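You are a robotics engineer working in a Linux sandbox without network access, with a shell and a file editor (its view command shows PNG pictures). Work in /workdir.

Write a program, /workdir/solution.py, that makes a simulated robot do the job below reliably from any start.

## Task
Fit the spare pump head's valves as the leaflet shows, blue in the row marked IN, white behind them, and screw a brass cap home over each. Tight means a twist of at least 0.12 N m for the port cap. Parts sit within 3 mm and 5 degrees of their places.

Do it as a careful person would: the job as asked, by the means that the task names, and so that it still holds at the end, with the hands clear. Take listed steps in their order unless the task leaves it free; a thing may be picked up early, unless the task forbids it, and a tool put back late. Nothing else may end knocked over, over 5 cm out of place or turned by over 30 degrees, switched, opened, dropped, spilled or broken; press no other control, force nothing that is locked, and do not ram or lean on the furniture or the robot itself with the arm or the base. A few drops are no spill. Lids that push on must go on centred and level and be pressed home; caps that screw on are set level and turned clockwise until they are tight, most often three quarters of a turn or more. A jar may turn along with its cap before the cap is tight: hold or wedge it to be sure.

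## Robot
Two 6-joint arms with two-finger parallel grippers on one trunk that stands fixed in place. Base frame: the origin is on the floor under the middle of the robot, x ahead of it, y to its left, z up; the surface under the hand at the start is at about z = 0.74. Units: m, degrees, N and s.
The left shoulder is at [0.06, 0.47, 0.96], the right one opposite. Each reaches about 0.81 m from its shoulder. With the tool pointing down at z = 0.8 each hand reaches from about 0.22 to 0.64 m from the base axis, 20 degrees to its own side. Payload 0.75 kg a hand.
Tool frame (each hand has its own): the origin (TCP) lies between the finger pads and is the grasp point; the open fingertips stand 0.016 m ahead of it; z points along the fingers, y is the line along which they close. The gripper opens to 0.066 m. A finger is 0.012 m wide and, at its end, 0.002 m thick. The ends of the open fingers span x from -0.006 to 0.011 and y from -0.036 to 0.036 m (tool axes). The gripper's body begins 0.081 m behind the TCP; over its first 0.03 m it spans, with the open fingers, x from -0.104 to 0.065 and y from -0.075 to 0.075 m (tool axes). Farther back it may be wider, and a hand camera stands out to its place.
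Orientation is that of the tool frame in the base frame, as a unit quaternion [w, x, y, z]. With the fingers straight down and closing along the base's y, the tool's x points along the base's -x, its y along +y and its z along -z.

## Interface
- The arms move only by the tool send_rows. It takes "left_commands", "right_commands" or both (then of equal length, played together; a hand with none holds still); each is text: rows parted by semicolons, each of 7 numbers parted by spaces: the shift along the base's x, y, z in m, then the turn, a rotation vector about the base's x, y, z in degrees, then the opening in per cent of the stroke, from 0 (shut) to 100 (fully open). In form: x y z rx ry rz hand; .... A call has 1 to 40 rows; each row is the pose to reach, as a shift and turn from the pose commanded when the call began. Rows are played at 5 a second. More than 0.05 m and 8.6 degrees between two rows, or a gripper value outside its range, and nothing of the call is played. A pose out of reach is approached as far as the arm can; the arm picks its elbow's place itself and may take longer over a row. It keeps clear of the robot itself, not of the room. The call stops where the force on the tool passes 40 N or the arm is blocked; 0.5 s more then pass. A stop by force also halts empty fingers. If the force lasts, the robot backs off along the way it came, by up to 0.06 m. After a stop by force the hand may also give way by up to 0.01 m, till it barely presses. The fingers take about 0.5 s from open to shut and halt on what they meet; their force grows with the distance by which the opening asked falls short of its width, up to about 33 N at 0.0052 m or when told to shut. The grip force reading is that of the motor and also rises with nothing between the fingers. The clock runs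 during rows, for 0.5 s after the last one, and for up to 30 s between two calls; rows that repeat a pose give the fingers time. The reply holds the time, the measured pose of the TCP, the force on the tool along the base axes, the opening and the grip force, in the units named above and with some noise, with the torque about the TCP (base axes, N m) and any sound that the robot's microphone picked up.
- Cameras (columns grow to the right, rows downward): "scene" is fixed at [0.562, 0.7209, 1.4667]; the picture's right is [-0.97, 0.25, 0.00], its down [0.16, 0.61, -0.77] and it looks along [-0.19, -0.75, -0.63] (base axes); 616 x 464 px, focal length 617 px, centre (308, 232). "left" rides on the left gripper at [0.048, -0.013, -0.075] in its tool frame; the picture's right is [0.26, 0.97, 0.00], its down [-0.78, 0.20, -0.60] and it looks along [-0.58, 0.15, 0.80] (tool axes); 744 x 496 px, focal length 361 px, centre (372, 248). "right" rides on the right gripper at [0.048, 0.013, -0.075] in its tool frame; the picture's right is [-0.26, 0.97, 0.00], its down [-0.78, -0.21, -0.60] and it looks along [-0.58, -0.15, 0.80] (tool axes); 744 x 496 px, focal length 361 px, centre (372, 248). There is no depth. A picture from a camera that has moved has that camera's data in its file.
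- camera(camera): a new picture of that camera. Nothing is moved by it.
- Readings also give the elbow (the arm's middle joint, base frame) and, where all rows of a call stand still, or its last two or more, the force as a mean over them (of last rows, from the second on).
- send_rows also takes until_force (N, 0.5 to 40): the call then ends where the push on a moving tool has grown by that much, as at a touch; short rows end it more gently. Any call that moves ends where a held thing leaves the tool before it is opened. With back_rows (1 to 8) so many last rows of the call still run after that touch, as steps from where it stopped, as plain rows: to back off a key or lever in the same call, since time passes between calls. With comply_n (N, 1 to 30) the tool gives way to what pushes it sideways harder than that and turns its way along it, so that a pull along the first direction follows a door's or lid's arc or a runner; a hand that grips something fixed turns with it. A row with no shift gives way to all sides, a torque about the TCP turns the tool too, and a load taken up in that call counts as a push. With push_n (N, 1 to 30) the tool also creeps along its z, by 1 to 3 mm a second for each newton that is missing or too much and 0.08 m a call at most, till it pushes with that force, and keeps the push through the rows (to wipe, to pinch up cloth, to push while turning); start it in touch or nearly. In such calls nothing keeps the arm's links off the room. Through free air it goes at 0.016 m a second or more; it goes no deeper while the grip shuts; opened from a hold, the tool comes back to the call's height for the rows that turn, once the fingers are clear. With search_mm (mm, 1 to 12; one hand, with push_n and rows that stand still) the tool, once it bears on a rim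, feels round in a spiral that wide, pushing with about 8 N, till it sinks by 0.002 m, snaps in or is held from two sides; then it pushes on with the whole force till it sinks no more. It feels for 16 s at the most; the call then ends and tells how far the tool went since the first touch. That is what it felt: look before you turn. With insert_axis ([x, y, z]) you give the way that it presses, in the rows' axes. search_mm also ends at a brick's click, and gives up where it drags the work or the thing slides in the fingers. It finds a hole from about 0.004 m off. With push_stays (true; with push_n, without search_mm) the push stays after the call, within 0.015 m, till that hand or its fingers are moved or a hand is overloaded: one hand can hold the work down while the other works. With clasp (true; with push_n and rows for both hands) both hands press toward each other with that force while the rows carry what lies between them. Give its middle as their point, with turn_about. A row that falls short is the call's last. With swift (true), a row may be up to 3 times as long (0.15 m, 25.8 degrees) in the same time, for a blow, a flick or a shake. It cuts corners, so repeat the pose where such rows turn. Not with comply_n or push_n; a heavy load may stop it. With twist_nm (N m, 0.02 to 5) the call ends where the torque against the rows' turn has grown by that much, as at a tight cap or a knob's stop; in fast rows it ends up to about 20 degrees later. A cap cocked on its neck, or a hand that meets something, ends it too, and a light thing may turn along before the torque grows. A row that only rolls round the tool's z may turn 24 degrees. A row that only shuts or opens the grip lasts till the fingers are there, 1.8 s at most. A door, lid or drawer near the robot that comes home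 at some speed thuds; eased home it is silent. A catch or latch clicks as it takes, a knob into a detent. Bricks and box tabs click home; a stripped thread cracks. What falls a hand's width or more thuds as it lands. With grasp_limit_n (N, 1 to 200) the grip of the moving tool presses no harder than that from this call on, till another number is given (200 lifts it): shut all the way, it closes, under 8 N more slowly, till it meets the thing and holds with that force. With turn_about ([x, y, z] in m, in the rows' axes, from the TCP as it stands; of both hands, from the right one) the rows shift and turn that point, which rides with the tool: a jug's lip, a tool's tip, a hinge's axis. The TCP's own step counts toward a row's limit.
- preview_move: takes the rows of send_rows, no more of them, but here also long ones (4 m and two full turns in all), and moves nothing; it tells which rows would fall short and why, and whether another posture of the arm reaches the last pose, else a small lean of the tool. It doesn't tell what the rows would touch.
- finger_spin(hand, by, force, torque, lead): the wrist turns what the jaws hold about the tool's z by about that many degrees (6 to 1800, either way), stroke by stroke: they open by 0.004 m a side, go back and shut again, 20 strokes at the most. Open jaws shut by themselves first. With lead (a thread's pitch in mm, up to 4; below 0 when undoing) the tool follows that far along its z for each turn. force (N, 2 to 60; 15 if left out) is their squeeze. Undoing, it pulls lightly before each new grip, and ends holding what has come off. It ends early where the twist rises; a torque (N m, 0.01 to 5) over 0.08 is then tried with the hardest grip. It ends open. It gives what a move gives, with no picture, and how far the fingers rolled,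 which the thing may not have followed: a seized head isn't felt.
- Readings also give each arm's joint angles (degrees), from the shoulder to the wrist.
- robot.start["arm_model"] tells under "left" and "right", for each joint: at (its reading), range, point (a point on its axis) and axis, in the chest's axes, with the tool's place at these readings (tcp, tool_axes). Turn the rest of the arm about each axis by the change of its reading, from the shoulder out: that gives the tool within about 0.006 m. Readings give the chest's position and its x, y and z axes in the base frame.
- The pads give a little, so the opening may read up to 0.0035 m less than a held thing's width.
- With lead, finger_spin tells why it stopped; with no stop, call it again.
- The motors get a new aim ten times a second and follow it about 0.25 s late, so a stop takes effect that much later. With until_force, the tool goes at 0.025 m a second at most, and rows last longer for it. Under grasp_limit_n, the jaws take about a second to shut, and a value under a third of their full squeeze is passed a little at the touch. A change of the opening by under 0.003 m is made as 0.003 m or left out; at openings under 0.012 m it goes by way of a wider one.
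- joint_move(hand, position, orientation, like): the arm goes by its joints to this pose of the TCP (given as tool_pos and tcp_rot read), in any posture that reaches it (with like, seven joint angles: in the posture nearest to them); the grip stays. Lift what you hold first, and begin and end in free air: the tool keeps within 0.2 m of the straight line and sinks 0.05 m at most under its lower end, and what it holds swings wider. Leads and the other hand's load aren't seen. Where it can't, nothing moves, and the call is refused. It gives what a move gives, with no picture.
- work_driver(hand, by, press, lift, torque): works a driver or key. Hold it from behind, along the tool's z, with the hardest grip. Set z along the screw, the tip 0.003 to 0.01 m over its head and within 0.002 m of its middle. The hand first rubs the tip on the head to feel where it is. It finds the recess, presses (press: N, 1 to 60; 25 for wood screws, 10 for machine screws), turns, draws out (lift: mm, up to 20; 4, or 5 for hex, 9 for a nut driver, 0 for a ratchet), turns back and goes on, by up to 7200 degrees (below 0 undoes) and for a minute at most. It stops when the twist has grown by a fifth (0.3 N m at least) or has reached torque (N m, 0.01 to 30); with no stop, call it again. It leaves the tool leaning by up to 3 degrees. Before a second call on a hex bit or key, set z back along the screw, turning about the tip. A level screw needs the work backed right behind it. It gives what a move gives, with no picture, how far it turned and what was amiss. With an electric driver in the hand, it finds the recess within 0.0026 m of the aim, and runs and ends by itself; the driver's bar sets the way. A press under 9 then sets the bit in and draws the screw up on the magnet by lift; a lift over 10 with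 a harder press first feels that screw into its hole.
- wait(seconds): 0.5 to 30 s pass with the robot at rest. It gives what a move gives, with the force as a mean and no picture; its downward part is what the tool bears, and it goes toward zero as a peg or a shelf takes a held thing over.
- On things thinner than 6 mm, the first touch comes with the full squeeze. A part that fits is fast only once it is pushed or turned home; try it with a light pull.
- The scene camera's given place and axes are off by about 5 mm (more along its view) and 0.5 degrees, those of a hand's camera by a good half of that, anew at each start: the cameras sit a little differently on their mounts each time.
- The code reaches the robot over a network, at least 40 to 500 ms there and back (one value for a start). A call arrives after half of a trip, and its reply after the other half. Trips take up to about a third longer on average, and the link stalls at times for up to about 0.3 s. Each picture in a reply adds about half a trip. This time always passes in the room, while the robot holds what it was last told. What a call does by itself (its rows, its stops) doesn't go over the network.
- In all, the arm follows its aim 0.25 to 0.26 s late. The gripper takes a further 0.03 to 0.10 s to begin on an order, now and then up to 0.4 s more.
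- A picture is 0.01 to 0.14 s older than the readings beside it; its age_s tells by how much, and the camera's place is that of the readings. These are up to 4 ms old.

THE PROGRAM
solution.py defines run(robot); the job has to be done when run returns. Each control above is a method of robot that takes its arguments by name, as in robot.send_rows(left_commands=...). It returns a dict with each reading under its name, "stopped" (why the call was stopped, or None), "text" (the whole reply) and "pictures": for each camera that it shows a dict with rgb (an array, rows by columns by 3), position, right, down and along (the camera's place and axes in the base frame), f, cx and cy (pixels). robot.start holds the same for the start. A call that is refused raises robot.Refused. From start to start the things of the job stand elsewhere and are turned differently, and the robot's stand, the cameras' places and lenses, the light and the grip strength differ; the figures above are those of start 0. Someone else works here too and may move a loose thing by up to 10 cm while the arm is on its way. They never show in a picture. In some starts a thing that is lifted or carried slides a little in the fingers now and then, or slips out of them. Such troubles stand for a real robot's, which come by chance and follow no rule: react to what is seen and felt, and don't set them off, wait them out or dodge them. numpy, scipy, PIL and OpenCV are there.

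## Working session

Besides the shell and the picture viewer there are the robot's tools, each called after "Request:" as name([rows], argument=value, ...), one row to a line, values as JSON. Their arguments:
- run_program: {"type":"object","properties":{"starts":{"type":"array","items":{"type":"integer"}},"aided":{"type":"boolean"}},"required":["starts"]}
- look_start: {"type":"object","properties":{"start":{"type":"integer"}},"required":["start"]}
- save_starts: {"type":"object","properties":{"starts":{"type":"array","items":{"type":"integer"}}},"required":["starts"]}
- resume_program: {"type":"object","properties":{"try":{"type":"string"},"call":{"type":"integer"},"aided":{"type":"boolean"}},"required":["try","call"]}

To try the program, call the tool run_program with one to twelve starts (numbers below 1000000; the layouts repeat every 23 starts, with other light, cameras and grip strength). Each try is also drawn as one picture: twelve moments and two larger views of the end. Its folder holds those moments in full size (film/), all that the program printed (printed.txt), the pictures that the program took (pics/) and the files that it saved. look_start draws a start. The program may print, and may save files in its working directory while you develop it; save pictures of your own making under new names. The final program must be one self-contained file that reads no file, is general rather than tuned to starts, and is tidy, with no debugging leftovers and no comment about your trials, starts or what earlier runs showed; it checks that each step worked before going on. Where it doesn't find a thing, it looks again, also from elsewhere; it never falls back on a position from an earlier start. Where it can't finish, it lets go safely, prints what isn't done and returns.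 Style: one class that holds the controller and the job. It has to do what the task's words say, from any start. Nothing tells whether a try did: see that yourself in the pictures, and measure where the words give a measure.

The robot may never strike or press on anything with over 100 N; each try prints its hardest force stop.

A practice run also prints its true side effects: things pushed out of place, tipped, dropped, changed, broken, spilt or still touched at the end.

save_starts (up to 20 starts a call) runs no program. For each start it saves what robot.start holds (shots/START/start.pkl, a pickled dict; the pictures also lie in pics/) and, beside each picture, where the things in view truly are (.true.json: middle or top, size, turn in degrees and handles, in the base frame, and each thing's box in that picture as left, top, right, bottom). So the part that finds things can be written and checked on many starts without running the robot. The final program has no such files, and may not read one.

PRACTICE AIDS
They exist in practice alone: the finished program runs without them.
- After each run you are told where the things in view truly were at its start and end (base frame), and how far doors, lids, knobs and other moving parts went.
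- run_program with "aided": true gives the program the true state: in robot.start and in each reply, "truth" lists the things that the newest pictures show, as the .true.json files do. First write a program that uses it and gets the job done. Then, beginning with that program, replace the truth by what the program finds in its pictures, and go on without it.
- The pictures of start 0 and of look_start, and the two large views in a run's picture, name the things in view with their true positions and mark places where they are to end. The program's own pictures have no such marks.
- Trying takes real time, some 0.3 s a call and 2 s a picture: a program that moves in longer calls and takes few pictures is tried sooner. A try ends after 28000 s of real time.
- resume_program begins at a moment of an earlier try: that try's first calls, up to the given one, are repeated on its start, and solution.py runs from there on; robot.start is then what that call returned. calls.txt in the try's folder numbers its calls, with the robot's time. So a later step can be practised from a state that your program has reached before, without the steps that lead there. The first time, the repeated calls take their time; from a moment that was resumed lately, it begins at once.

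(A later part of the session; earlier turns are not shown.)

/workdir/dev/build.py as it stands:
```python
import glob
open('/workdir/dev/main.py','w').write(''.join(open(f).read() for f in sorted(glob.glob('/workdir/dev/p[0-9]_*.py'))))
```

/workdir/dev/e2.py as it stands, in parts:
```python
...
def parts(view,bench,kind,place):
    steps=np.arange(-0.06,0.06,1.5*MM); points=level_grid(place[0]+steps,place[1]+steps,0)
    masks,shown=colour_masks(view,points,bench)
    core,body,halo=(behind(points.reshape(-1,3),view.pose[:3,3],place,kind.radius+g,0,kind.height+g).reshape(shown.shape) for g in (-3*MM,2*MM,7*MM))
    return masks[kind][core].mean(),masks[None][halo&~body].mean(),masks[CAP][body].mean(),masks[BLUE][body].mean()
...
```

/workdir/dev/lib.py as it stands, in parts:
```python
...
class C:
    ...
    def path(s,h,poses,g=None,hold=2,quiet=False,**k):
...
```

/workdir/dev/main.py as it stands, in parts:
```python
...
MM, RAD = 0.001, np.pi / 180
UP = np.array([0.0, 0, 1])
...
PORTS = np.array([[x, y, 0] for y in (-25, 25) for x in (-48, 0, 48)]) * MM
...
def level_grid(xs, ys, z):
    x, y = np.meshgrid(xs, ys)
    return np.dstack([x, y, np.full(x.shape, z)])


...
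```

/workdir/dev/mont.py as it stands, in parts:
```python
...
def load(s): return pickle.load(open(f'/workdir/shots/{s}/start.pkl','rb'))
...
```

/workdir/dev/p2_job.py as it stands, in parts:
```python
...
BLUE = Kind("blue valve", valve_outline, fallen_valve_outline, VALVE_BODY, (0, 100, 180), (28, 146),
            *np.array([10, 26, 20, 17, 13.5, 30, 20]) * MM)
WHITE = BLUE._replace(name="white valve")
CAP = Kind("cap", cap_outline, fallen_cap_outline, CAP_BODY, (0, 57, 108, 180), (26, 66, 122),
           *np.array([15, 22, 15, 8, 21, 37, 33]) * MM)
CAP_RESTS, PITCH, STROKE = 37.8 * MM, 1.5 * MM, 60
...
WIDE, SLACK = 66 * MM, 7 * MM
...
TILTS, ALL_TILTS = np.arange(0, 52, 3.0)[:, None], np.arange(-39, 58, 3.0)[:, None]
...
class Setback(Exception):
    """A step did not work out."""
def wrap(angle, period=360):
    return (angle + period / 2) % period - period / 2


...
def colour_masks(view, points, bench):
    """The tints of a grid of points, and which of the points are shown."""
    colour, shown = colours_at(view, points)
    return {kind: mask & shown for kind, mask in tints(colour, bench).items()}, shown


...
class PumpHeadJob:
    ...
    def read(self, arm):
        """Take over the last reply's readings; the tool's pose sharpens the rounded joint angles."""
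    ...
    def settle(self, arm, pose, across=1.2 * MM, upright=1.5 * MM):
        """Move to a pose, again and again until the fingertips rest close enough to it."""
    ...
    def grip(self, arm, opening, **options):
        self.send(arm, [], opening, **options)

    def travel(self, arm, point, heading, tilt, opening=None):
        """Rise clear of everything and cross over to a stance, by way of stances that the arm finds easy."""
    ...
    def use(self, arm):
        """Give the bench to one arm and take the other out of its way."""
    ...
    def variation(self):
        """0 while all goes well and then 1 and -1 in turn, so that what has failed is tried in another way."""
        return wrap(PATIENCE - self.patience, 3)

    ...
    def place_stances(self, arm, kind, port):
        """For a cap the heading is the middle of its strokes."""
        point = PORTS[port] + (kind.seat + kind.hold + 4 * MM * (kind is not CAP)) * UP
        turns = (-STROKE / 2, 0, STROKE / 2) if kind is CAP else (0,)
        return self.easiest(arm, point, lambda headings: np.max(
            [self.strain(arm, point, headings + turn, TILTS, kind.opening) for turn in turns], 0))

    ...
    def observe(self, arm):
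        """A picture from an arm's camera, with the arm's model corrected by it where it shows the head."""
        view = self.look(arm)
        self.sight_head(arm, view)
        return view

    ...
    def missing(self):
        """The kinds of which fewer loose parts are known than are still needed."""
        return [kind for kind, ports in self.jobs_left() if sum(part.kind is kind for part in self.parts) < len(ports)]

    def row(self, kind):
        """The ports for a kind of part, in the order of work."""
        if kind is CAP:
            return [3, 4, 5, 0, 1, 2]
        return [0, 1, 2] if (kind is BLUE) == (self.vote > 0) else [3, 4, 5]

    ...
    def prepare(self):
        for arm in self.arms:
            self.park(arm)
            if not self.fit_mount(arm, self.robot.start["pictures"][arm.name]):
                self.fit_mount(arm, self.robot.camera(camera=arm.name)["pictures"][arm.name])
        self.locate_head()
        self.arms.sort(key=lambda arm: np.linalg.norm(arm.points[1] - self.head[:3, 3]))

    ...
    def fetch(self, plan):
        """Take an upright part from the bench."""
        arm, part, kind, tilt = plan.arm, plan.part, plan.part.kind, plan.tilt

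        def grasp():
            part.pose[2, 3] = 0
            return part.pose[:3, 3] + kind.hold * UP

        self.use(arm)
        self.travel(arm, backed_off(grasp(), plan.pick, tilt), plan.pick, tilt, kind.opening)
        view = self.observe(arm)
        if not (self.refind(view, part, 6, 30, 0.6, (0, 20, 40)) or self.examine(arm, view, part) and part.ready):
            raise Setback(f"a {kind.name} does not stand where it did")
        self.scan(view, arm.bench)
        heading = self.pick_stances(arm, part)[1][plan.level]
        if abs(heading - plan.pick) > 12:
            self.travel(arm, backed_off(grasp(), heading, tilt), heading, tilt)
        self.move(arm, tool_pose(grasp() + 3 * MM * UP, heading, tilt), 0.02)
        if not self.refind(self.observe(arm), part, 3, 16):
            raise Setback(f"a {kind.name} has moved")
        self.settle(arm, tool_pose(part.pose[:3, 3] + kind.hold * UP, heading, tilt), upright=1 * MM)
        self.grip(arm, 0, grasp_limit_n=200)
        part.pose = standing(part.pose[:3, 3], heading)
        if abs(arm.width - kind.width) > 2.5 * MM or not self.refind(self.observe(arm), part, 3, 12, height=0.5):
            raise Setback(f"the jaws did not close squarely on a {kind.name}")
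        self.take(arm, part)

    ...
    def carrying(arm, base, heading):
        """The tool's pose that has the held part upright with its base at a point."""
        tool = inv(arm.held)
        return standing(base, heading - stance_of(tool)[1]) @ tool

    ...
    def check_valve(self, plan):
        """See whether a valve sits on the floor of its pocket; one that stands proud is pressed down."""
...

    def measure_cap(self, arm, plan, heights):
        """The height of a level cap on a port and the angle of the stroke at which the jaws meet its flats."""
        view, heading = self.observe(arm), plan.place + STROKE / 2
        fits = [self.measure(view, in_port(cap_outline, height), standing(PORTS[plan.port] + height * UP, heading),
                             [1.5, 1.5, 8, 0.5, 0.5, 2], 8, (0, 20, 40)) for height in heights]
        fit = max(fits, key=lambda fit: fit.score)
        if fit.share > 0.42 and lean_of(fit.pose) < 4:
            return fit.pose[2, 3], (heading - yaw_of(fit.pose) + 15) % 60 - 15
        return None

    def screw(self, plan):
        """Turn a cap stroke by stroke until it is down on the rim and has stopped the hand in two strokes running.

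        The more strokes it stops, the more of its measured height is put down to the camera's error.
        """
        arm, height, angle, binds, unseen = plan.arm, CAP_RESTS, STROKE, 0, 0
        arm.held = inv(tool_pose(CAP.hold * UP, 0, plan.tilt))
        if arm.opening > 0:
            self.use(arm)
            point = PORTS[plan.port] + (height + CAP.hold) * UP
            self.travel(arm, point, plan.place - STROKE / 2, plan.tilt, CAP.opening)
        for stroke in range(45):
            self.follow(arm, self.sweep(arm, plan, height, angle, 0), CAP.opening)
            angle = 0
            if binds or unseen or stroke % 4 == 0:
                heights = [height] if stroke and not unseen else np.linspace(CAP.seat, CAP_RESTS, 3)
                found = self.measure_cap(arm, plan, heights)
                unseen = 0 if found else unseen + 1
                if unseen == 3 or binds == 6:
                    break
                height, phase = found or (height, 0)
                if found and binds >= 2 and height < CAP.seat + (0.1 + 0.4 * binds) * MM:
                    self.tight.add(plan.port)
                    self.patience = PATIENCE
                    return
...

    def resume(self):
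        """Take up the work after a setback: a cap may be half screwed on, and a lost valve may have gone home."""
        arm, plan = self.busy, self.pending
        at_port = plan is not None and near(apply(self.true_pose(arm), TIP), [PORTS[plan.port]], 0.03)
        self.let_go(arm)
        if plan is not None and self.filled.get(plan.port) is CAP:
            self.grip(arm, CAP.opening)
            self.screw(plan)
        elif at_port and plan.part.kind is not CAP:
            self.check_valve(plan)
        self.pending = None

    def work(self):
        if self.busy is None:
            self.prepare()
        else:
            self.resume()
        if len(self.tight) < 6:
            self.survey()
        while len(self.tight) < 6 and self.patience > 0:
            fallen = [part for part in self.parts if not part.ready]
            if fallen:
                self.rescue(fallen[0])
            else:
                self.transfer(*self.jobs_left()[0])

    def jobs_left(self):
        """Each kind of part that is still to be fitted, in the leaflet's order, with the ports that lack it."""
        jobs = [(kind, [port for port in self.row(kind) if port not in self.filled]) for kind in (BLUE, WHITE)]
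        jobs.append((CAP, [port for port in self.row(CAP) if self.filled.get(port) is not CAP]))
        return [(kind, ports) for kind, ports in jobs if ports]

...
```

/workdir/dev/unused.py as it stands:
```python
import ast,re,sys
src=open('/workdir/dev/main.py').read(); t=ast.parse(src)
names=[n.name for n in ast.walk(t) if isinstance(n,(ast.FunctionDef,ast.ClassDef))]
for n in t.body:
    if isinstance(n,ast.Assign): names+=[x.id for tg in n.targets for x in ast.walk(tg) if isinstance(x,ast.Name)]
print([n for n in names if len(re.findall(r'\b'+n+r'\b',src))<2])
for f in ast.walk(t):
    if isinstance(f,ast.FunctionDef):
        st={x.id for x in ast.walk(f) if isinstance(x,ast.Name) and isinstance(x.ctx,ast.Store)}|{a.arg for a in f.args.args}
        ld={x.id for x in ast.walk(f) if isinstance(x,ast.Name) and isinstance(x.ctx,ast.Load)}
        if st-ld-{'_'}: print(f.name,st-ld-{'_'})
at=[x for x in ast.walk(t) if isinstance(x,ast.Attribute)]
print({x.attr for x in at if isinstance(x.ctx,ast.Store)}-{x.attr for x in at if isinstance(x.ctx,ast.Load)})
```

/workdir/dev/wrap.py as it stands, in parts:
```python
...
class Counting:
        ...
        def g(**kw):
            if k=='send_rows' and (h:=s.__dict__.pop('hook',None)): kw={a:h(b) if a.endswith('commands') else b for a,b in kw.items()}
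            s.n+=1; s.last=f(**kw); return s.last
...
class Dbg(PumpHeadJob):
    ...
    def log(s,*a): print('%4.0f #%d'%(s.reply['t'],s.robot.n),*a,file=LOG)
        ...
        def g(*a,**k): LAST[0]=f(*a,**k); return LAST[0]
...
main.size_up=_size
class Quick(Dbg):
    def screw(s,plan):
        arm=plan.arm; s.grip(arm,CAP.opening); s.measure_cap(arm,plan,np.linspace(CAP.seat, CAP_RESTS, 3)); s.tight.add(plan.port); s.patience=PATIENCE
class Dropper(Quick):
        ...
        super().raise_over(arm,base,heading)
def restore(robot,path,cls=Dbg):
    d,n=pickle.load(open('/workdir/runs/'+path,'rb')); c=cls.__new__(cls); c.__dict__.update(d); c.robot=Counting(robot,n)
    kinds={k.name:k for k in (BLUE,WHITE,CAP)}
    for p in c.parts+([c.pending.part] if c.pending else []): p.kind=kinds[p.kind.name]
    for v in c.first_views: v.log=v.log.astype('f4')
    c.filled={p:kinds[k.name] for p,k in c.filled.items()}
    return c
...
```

View /workdir/view/a.png

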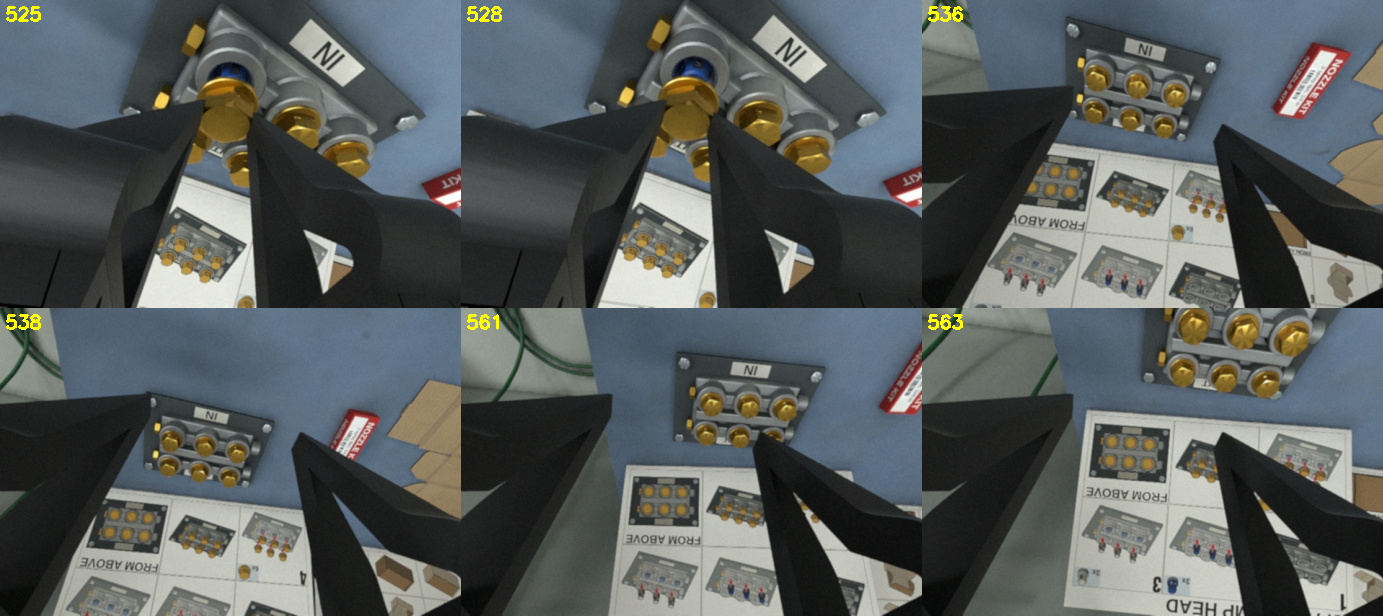

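View /workdir/view/b.png

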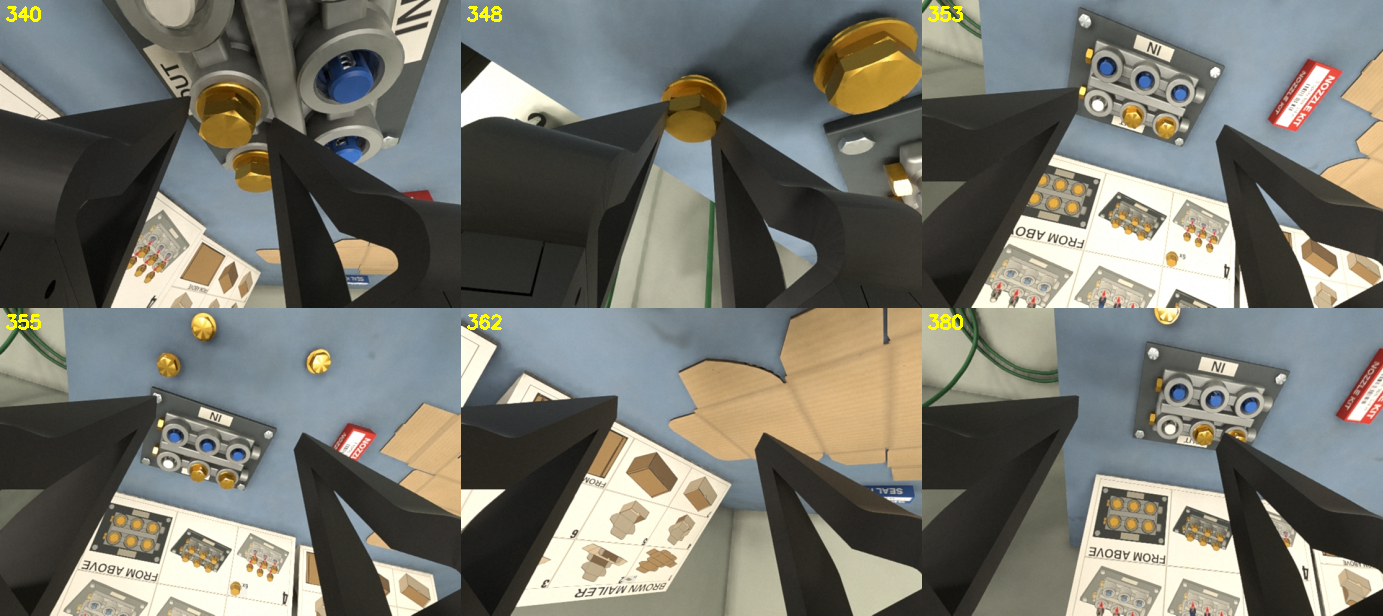

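```bash
cd /workdir; python3 - <<'E'
import cv2,numpy as np,json
ns=(357,359,364,368,370,372,374,376,378,383,385,387,389,391,393,395)
ims=[cv2.resize(cv2.imread(f'runs/034_start114/pics/{n}_left.png'),None,fx=.5,fy=.5,interpolation=cv2.INTER_AREA) for n in ns]
for i,n in zip(ims,ns): cv2.putText(i,str(n),(5,20),0,.6,(0,255,255),2)
cv2.imwrite('view/a.png',np.vstack([np.hstack(ims[i:i+4]) for i in range(0,16,4)]))
E
```

```text
(no output)
```

View /workdir/view/a.png

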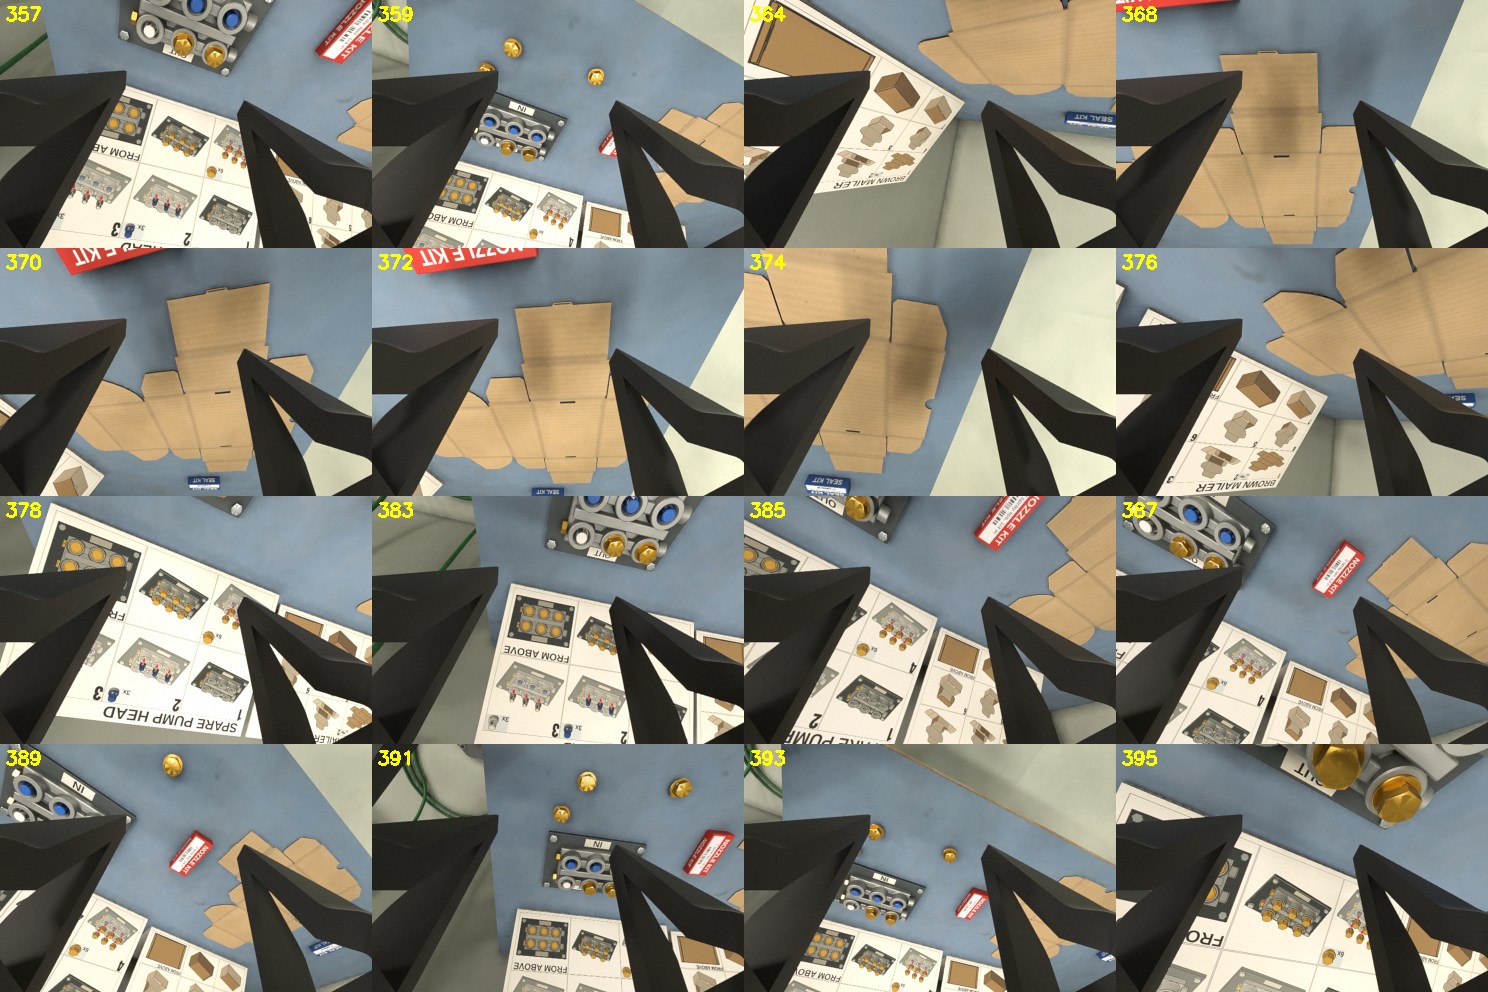

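```bash
cd /workdir
cat > dev/probe114.py <<'E'
import numpy as np
from scipy.spatial.transform import Rotation as R
def run(robot):
    def show(r): print([(t.get('name'),t.get('middle')) for t in (r.get('truth') or []) if 'cap' in str(t.get('name'))])
    show(robot.camera(camera='scene')); show(robot.camera(camera='left'))
    robot.send_rows(left_commands=';'.join('0 %.3f %.3f 0 0 0 100'%(0.02*i,0.025*i) for i in range(1,11)))
    for pos,pitch,yaw in (((.33,-.1,1.0),35,0),((.33,-.05,1.0),60,0),((.3,-.2,1.0),20,70)):
        x,y,z,w=(R.from_euler('z',yaw,degrees=True)*R.from_euler('y',180+pitch,degrees=True)).as_quat()
        try: robot.joint_move(hand='right',position=list(pos),orientation=[w,x,y,z]); show(robot.camera(camera='right'))
        except robot.Refused as e: print(str(e)[:100])
E
cp dev/probe114.py solution.py; sed -n 300,305p runs/034_start114/calls.txt; sed -n 473,612p dev/p2_job.py
```

```text
300 608.2 s camera
301 611.4 s send_rows
302 612.5 s send_rows
303 613.6 s send_rows
304 617.2 s send_rows
305 617.6 s camera
    def base_of(self, arm):
        """The base frame's pose in the head's frame, as this arm has found it."""
        return inv(self.head @ frame((0, 0, arm.errors[19]), arm.errors[16:19]))

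    def bearing(self, arm, point):
        away = apply(self.head, point) - arm.points[1]
        return np.degrees(np.arctan2(away[1], away[0])) - yaw_of(self.head)

    def obstacles(self, point):
        """Everything on the bench but what is at the given point, as upright cylinders: x, y, radius and top."""
        tops = [self.filled[i].seat + self.filled[i].height if i in self.filled else RIM for i in range(6)]
        things = [(*port[:2], 19 * MM, RIM) for port in PORTS] + [(*p[:2], 13 * MM, top) for p, top in zip(PORTS, tops)]
        for part in self.parts:
            (x, y, z), margin = middle_of(part), 0 if part.ready else 4 * MM
            things.append((x, y, part.kind.radius + margin, z + part.kind.height / 2 + margin))
        for x, y in itertools.product((-MM, MM), repeat=2):
            things += [(74 * x, 25 * y, 14 * MM, 32 * MM), (24 * x, 8 * y, 15 * MM, 37 * MM),
                       (85 * x, 57 * y, 8 * MM, 13 * MM)]
        things = np.array(things)
        distance = np.linalg.norm(things[:, :2] - point[:2], axis=1)
        return things[(distance > 12 * MM) & (distance < max(0.16, np.sort(distance)[3]))]

    def strain(self, arm, point, heading, tilt, opening=None):
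        """How hard stances are for an arm; 1 is about the most that will do. With an opening, obstacles count."""
        base, axes = self.base_of(arm), tool_axes(heading, tilt)
        wrist = point + (WRIST - TIP) @ axes
        span = wrist - apply(base, arm.points[1])
        (upper, fore), reach = arm.links, np.linalg.norm(span, axis=-1)
        slope = np.arcsin(span[..., 2] / reach)
        upper_rise = slope + np.arccos(np.clip((upper ** 2 + reach ** 2 - fore ** 2) / (2 * upper * reach), -1, 1))
        fore_rise = slope - np.arccos(np.clip((fore ** 2 + reach ** 2 - upper ** 2) / (2 * fore * reach), -1, 1))
        turn, lean = np.radians(heading) - np.arctan2(span[..., 1], span[..., 0]), np.radians(tilt)
        ahead, aside, down = np.sin(lean) * np.cos(turn), np.sin(lean) * np.sin(turn), np.cos(lean)
        pitch = np.arccos(np.clip(ahead * np.cos(fore_rise) - down * np.sin(fore_rise), -1, 1))
        roll = np.arctan2(np.abs(aside), ahead * np.sin(fore_rise) + down * np.cos(fore_rise))
        cost = (excess(reach, 0.555, 0.592) + excess(upper_rise / RAD, 18, 10.5) + excess(pitch / RAD, 35, 18)
                + excess(pitch / RAD, 100, 120) + excess(roll / RAD, 50, 100))
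        shape = hand_points(WIDE if opening is None else opening)
        hand = point[..., None, :] + (shape - TIP) @ axes
        front = np.where(hand[..., 2] > 0.09, apply(inv(base), hand)[..., 0], 1).min(-1)
        front = np.minimum(front, apply(inv(base), wrist + 0.01 * axes[..., 2, :])[..., 0] - 0.042)
        cost += excess(front - ROBOT_FRONT, 0.025, 0.003)
        _, normal, distance = self.leaflet
        if normal is not None:
            gap = np.maximum(distance + 0.33 * hand[..., 2] - hand @ normal, hand[..., 2] - 0.28)
            cost += excess(gap.min(-1), 0.03, 0.008)
        if opening is not None:
            x, y, radius, top = self.obstacles(point).T
            gaps, low = hand[..., 2] + 0.2 * np.maximum(shape[:, 2] + 0.03, 0), hand[..., 2] < 0.07
            px, py, pz = hand[low].T
            things = np.maximum(np.hypot(px[:, None] - x, py[:, None] - y) - radius, pz[:, None] - top).min(-1)
            clutter = np.maximum(self.clearance[cell_of(hand[low])], pz - CLUTTER_HEIGHT)
            gaps[low] = np.minimum(gaps[low], np.minimum(things, clutter))
            cost += excess(gaps.min(-1), 12 * MM, 2 * MM)
        return cost

    def reach_in(self, arm, point, heading, tilt, opening):
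        """The strain of coming down to a point along the tool's axis."""
        above = self.strain(arm, backed_off(point, heading, tilt), heading, tilt)
        return self.strain(arm, point, heading, tilt, opening) + 0.5 * above

    def variation(self):
        """0 while all goes well and then 1 and -1 in turn, so that what has failed is tried in another way."""
        return wrap(PATIENCE - self.patience, 3)

    def easiest(self, arm, point, cost_of):
        """For each tilt, the least cost at a point and the heading that has it."""
        headings = self.bearing(arm, point) + TURNS
        cost = cost_of(headings) + 0.1 * (TURNS / 90 - 0.4 * self.variation()) ** 2
        return cost.min(1), headings[cost.argmin(1)]

    def pick_stances(self, arm, part):
        point = part.pose[:3, 3] + part.kind.hold * UP

        def cost_of(headings):
            off_flats = (part.kind is CAP) * wrap(headings - yaw_of(part.pose), 60)
            return self.reach_in(arm, point, headings, TILTS, part.kind.opening) + (off_flats / 15) ** 2
        return self.easiest(arm, point, cost_of)

    def place_stances(self, arm, kind, port):
        """For a cap the heading is the middle of its strokes."""
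        point = PORTS[port] + (kind.seat + kind.hold + 4 * MM * (kind is not CAP)) * UP
        turns = (-STROKE / 2, 0, STROKE / 2) if kind is CAP else (0,)
        return self.easiest(arm, point, lambda headings: np.max(
            [self.strain(arm, point, headings + turn, TILTS, kind.opening) for turn in turns], 0))

    def plan(self, kind, ports):
        """Pair the loose parts of a kind with the ports. Returns a transfer for each pair."""
        parts = [part for part in self.parts if part.kind is kind]
        costs, plans = np.full((len(ports), len(parts)), np.inf), {}
        tilt_cost = 0.2 * ((TILTS[:, 0] - 18 - 6 * self.variation()) / 15) ** 2
        for arm in self.arms:
            picks = [self.pick_stances(arm, part) for part in parts]
            places = [self.place_stances(arm, kind, port) for port in ports]
            for (i, place), (j, pick) in itertools.product(enumerate(places), enumerate(picks)):
                cost = place[0] + pick[0] + tilt_cost + 0.4 * (arm is not self.arms[0])
                k = cost.argmin()
                if cost[k] < costs[i, j]:
                    costs[i, j] = cost[k]
                    plans[i, j] = SimpleNamespace(arm=arm, part=parts[j], port=ports[i], level=k, tilt=TILTS[k, 0],
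                                                  pick=pick[1][k], place=place[1][k], cost=cost[k])
        return [plans[pair] for pair in zip(*optimize.linear_sum_assignment(np.minimum(costs, 1e3) ** 2))]

    def free_spots(self, arm):
        """A few places on the bare bench that have room round them and are in easy reach."""
        room = ndimage.distance_transform_edt(np.pad(self.bare & self.ground, 1))[1:-1, 1:-1] * CELL
        for part in self.parts:
            room = np.minimum(room, np.linalg.norm((MAP - middle_of(part))[..., :2], axis=-1) - part.kind.radius)
        own, main = (np.linalg.norm((MAP - apply(self.base_of(each), each.points[1]))[..., :2], axis=-1)
                     for each in (arm, self.arms[0]))
        worth = np.minimum(room, 0.025 + room / 4) - 0.08 * np.abs(own - 0.47) - np.maximum(main - 0.6, 0)
        spots = []
        for _ in range(6):
            spots.append(MAP[np.unravel_index(worth.argmax(), worth.shape)])
            worth[np.linalg.norm(MAP - spots[-1], axis=-1) < 0.05] = -np.inf
        return [spot for spot in spots if room[cell_of(spot)] > 0.028] or spots[:1]

    def landings(self, arm, kind, pitches):
        """The best way to stand a part on the bench, for each pitch that it may have while the tool is upright.

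        A part that cannot be stood up in one go is left lying across the arm's reach, which suits the next go.
        Returns the costs and the stances.
        """
        spots = self.free_spots(arm)
        headings = np.array([self.bearing(arm, spot) + TURNS for spot in spots])
        strain = np.array([self.reach_in(arm, spot + (kind.waist - 2 * MM) * UP, turns, ALL_TILTS, kind.opening + SLACK)
                           for spot, turns in zip(spots, headings)])
        pitch = wrap(np.reshape(pitches, (-1, 1, 1, 1)) - ALL_TILTS)
        rest = np.digitize(np.abs(pitch), kind.tips)
        cost = (2 * strain + 0.1 * (TURNS / 90) ** 2 + (ALL_TILTS / 70) ** 2
                + ((np.abs(pitch) - np.take(kind.rests, rest)) / np.where(rest, 60, 25)) ** 2
                + (rest > 0) * (2.5 + 1.5 * rest + np.cos(TURNS * RAD) ** 2))
        cost = cost.reshape(len(pitch), -1)
        best = zip(*np.unravel_index(cost.argmin(1), strain.shape))
        return cost.min(1), [(spots[i], headings[i, k], ALL_TILTS[j, 0]) for i, j, k in best]

    def plan_shift(self, part):
        """The best way to take a part, however it lies, so as to stand it on a free spot."""
        return min((self.shift_with(arm, part) for arm in self.arms), key=lambda plan: plan.cost)
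```

Request:
resume_program(try="034_start114", call=305, aided=true)

```text
start 114: the program ran to its end; ended at 627 s after 8 calls; force stops 0; side effects: none; picture: runs/035_start114/film.png
truly, at the start (base frame, m): inlet valve middle [0.56, 0.219, 0.753], turned -81.0 degrees; inlet valve middle [0.618, 0.19, 0.753], turned -112.0 degrees; inlet valve middle [0.682, 0.182, 0.753], turned -116.0 degrees; outlet valve middle [0.356, 0.036, 0.753], turned -125.0 degrees; outlet valve middle [0.512, -0.042, 0.753], turned -130.0 degrees; outlet valve middle [0.388, -0.02, 0.753], turned -98.0 degrees; port cap middle [0.45, 0.291, 0.751], turned -164.0 degrees; port cap middle [0.484, 0.225, 0.751], turned -126.0 degrees; port cap middle [0.353, 0.175, 0.751], turned -114.0 degrees; port cap middle [0.432, 0.171, 0.751], turned 40.0 degrees; port cap middle [0.371, 0.113, 0.751], turned 165.0 degrees; port cap middle [0.315, 0.08, 0.751], turned -156.0 degrees; nozzle kit box middle [0.612, 0.301, 0.75], turned -42.0 degrees; brown mailer right inner wall middle [0.63, 0.411, 0.741], turned to -0.0 degrees (shut 90.0, open 0.0); brown mailer right wall top middle [0.654, 0.435, 0.741], turned to -0.0 degrees (shut 90.0, open 0.0); brown mailer right front ear middle [0.63, 0.526, 0.741], turned to -0.0 degrees (shut 90.0, open 0.0)
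truly, at the end (base frame, m): inlet valve middle [0.486, 0.111, 0.773], turned -99.0 degrees; inlet valve middle [0.452, 0.077, 0.773], turned -126.0 degrees; inlet valve middle [0.519, 0.145, 0.773], turned -163.0 degrees; outlet valve middle [0.487, 0.042, 0.773], turned -154.0 degrees; port cap middle [0.45, 0.291, 0.751], turned -164.0 degrees; port cap middle [0.521, 0.076, 0.784], turned -110.0 degrees; port cap middle [0.353, 0.175, 0.751], turned -114.0 degrees; port cap middle [0.555, 0.11, 0.784], turned 103.0 degrees; port cap middle [0.371, 0.113, 0.751], turned 165.0 degrees; port cap middle [0.192, -0.022, 0.06], turned 72.0 degrees; nozzle kit box middle [0.612, 0.301, 0.75], turned -42.0 degrees
truly, parts that move: brown mailer right inner wall turns from 90 (shut) to 0 (open) degrees: -0 at the start, -0 to -0 on the way, -0 at the end; brown mailer right wall top turns from 90 (shut) to 0 (open) degrees: -0 at the start, -0 to -0 on the way, -0 at the end; brown mailer right front ear turns from 90 (shut) to 0 (open) degrees: -0 at the start, -0 to -0 on the way, -0 at the end; brown mailer right lid wing turns from 90 (shut) to 0 (open) degrees: 0 at the start, 0 to 0 on the way, 0 at the end; brown mailer right outer wall turns from 90 (shut) to 0 (open) degrees: -0 at the start, -0 to -0 on the way, -0 at the end; brown mailer right back ear turns from 90 (shut) to 0 (open) degrees: 0 at the start, 0 to 0 on the way, 0 at the end
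[('port cap', None), ('port cap', None), ('port cap', None), ('port cap', None), ('port cap', None), ('port cap', None)]
[('port cap', None), ('port cap', None), ('port cap', None), ('port cap', None), ('port cap', None), ('port cap', None)]
[('port cap', None), ('port cap', None), ('port cap', None), ('port cap', None), ('port cap', None), ('port cap', None)]
it found no way there; nothing moved
[('port cap', None), ('port cap', None), ('port cap', None), ('port cap', None), ('port cap', None), ('port cap', None)]
```

```bash
cd /workdir
python3 - <<'E'
p='dev/p2_job.py'; s=open(p).read()
def rep(a,b):
    global s
    assert s.count(a)==1,(s.count(a),a); s=s.replace(a,b)
rep('''    def plan(self, kind, ports):
        """Pair''','''    def stance_cost(self, arm):
        """What speaks against each tilt, and against the arm that stands farther from the head."""
        return 0.2 * ((TILTS[:, 0] - 18 - 6 * self.variation()) / 15) ** 2 + 0.4 * (arm is not self.arms[0])

    def plan_at(self, kind, port):
        """The easiest way to work at a port without bringing a part to it."""
        plans = []
        for arm in self.arms:
            costs, headings = self.place_stances(arm, kind, port)
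            plans += [SimpleNamespace(arm=arm, kind=kind, port=port, tilt=tilt, place=heading, cost=cost)
                      for tilt, heading, cost in zip(TILTS[:, 0], headings, costs + self.stance_cost(arm))]
        return min(plans, key=lambda plan: plan.cost)

    def plan(self, kind, ports):
        """Pair''')
rep('''        tilt_cost = 0.2 * ((TILTS[:, 0] - 18 - 6 * self.variation()) / 15) ** 2
''','')
rep('cost = place[0] + pick[0] + tilt_cost + 0.4 * (arm is not self.arms[0])','cost = place[0] + pick[0] + self.stance_cost(arm)')
rep('''SimpleNamespace(arm=arm, part=parts[j], port=ports[i], level=k, tilt=TILTS[k, 0],
                                                  pick=pick[1][k], place=place[1][k], cost=cost[k])''',
'''SimpleNamespace(arm=arm, kind=kind, part=parts[j], port=ports[i], level=k,
                                                  tilt=TILTS[k, 0], pick=pick[1][k], place=place[1][k], cost=cost[k])''')
rep('''    def screw(self, plan):
''','''    def check_cap(self, plan):
        """See whether a cap rests level on a port."""
        arm, top = plan.arm, PORTS[plan.port] + (CAP_RESTS + CAP.height) * UP
        steps = np.arange(-6, 7) * MM
        for height, turn in ((10 * MM, 0), (18 * MM, STROKE / 2)):
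            self.travel(arm, top + height * UP, plan.place + turn, plan.tilt, CAP.opening + SLACK)
            view = self.observe(arm)
            brass = colour_masks(view, top + level_grid(steps, steps, 0), arm.bench)[0][CAP].mean()
            if brass > 0.4 and self.measure_cap(view, plan, [CAP_RESTS]):
                self.filled[plan.port] = CAP
                return True
        return False

    def screw(self, plan):
''')
rep('''    def measure_cap(self, arm, plan, heights):''','''    def measure_cap(self, view, plan, heights):''')
rep('view, heading = self.observe(arm), plan.place + STROKE / 2','heading = plan.place + STROKE / 2')
rep('found = self.measure_cap(arm, plan, heights)','found = self.measure_cap(self.observe(arm), plan, heights)')
rep('''    def resume(self):
        """Take up the work after a setback: a cap may be half screwed on, and a lost valve may have gone home."""
''','''    def finish(self, plan):
        """See whether a part is in a port already, as a lost one may be, and screw it down if it is a cap."""
        self.use(plan.arm)
        if plan.kind is not CAP:
            self.check_valve(plan)
        elif self.filled.get(plan.port) is CAP or self.check_cap(plan):
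            self.pending = plan
            self.grip(plan.arm, CAP.opening)
            self.screw(plan)
        self.pending = None

    def resume(self):
        """Take up the work after a setback, at the port where it was broken off."""
''')
rep('''        if plan is not None and self.filled.get(plan.port) is CAP:
            self.grip(arm, CAP.opening)
            self.screw(plan)
        elif at_port and plan.part.kind is not CAP:
            self.check_valve(plan)
        self.pending = None
''','''        if at_port or plan is not None and self.filled.get(plan.port) is CAP:
            self.finish(plan)
        self.pending = None
''')
rep('''            self.survey()
        while''','''            self.survey()
            kind, ports = self.jobs_left()[0]
            for port in ports:
                if kind in self.missing():
                    self.finish(self.plan_at(kind, port))
        while''')
s=s.replace('plan.part.kind','plan.kind')
open(p,'w').write(s)
p='dev/wrap.py'; s=open(p).read()
rep('s.measure_cap(arm,plan,np','s.measure_cap(s.observe(arm),plan,np')
rep('''class Quick(Dbg):''','''def _chk(name):
    def f(s,plan):
        ok=getattr(PumpHeadJob,name)(s,plan); s.log('CHECK',name,plan.kind.name,plan.port,ok); return ok
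    setattr(Dbg,name,f)
_chk('check_cap'); _chk('check_valve')
class Quick(Dbg):''')
rep('''def restore(''','''class PortDropper(Quick):
    """practice only: lets parts fall just above a port, to try the recovery"""
    drops=(1,4,6,8,10,12,14,16)
    def screw(s,plan): (Dbg if not s.tight else Quick).screw(s,plan)
    def raise_over(s,arm,base,heading):
        n=len(s.filled) if len(s.filled)<6 else 6+2*len(s.tight); done=s.__dict__.setdefault('done',set())
        if n in s.drops and n not in done:
            done.add(n); g=np.random.default_rng(); r=0 if n in(6,8) else g.uniform(0,6); a=g.uniform(0,6.3)
            other=[p for p in s.row(CAP) if s.filled.get(p) is not CAP and p!=s.pending.port]
            if n==8: base=np.r_[PORTS[other[-1]][:2],base[2]]
            base=base+r*MM*np.array([np.cos(a),np.sin(a),0]); super().raise_over(arm,base,heading); s.settle(arm,s.carrying(arm,base,heading))
            s.log('DROP',arm.load.kind.name,s.pending.port,'off %.1f'%r); s.grip(arm,arm.width+5*MM); arm.load=None; raise Setback('practice drop')
        super().raise_over(arm,base,heading)
class Empty(Dbg):
    """practice only: the port checks on ports that are empty"""
    def run(s):
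        s.prepare(); s.survey()
        for kind in (BLUE,WHITE):
            for port in s.row(kind): s.finish(s.plan_at(kind,port)); s.filled.clear()
def restore(''')
open(p,'w').write(s)
E
python3 dev/build.py; python3 dev/unused.py; awk 'length>120' dev/main.py; diff dev/good_033.py dev/main.py | grep -c '^[<>]'
cat > solution.py <<'E'
import sys; sys.path.insert(0,'/workdir/dev')
from wrap import *
class Both(PortDropper):
    def survey(s):
        first=not s.first_views; super().survey()
        if first:
            for kind in (BLUE,WHITE):
                for port in s.row(kind): s.finish(s.plan_at(kind,port)); s.filled.clear()
            s.log('EMPTY DONE')
def run(robot): Both(Counting(robot)).run()
E
```

```text
['__init__']
set()
69
```

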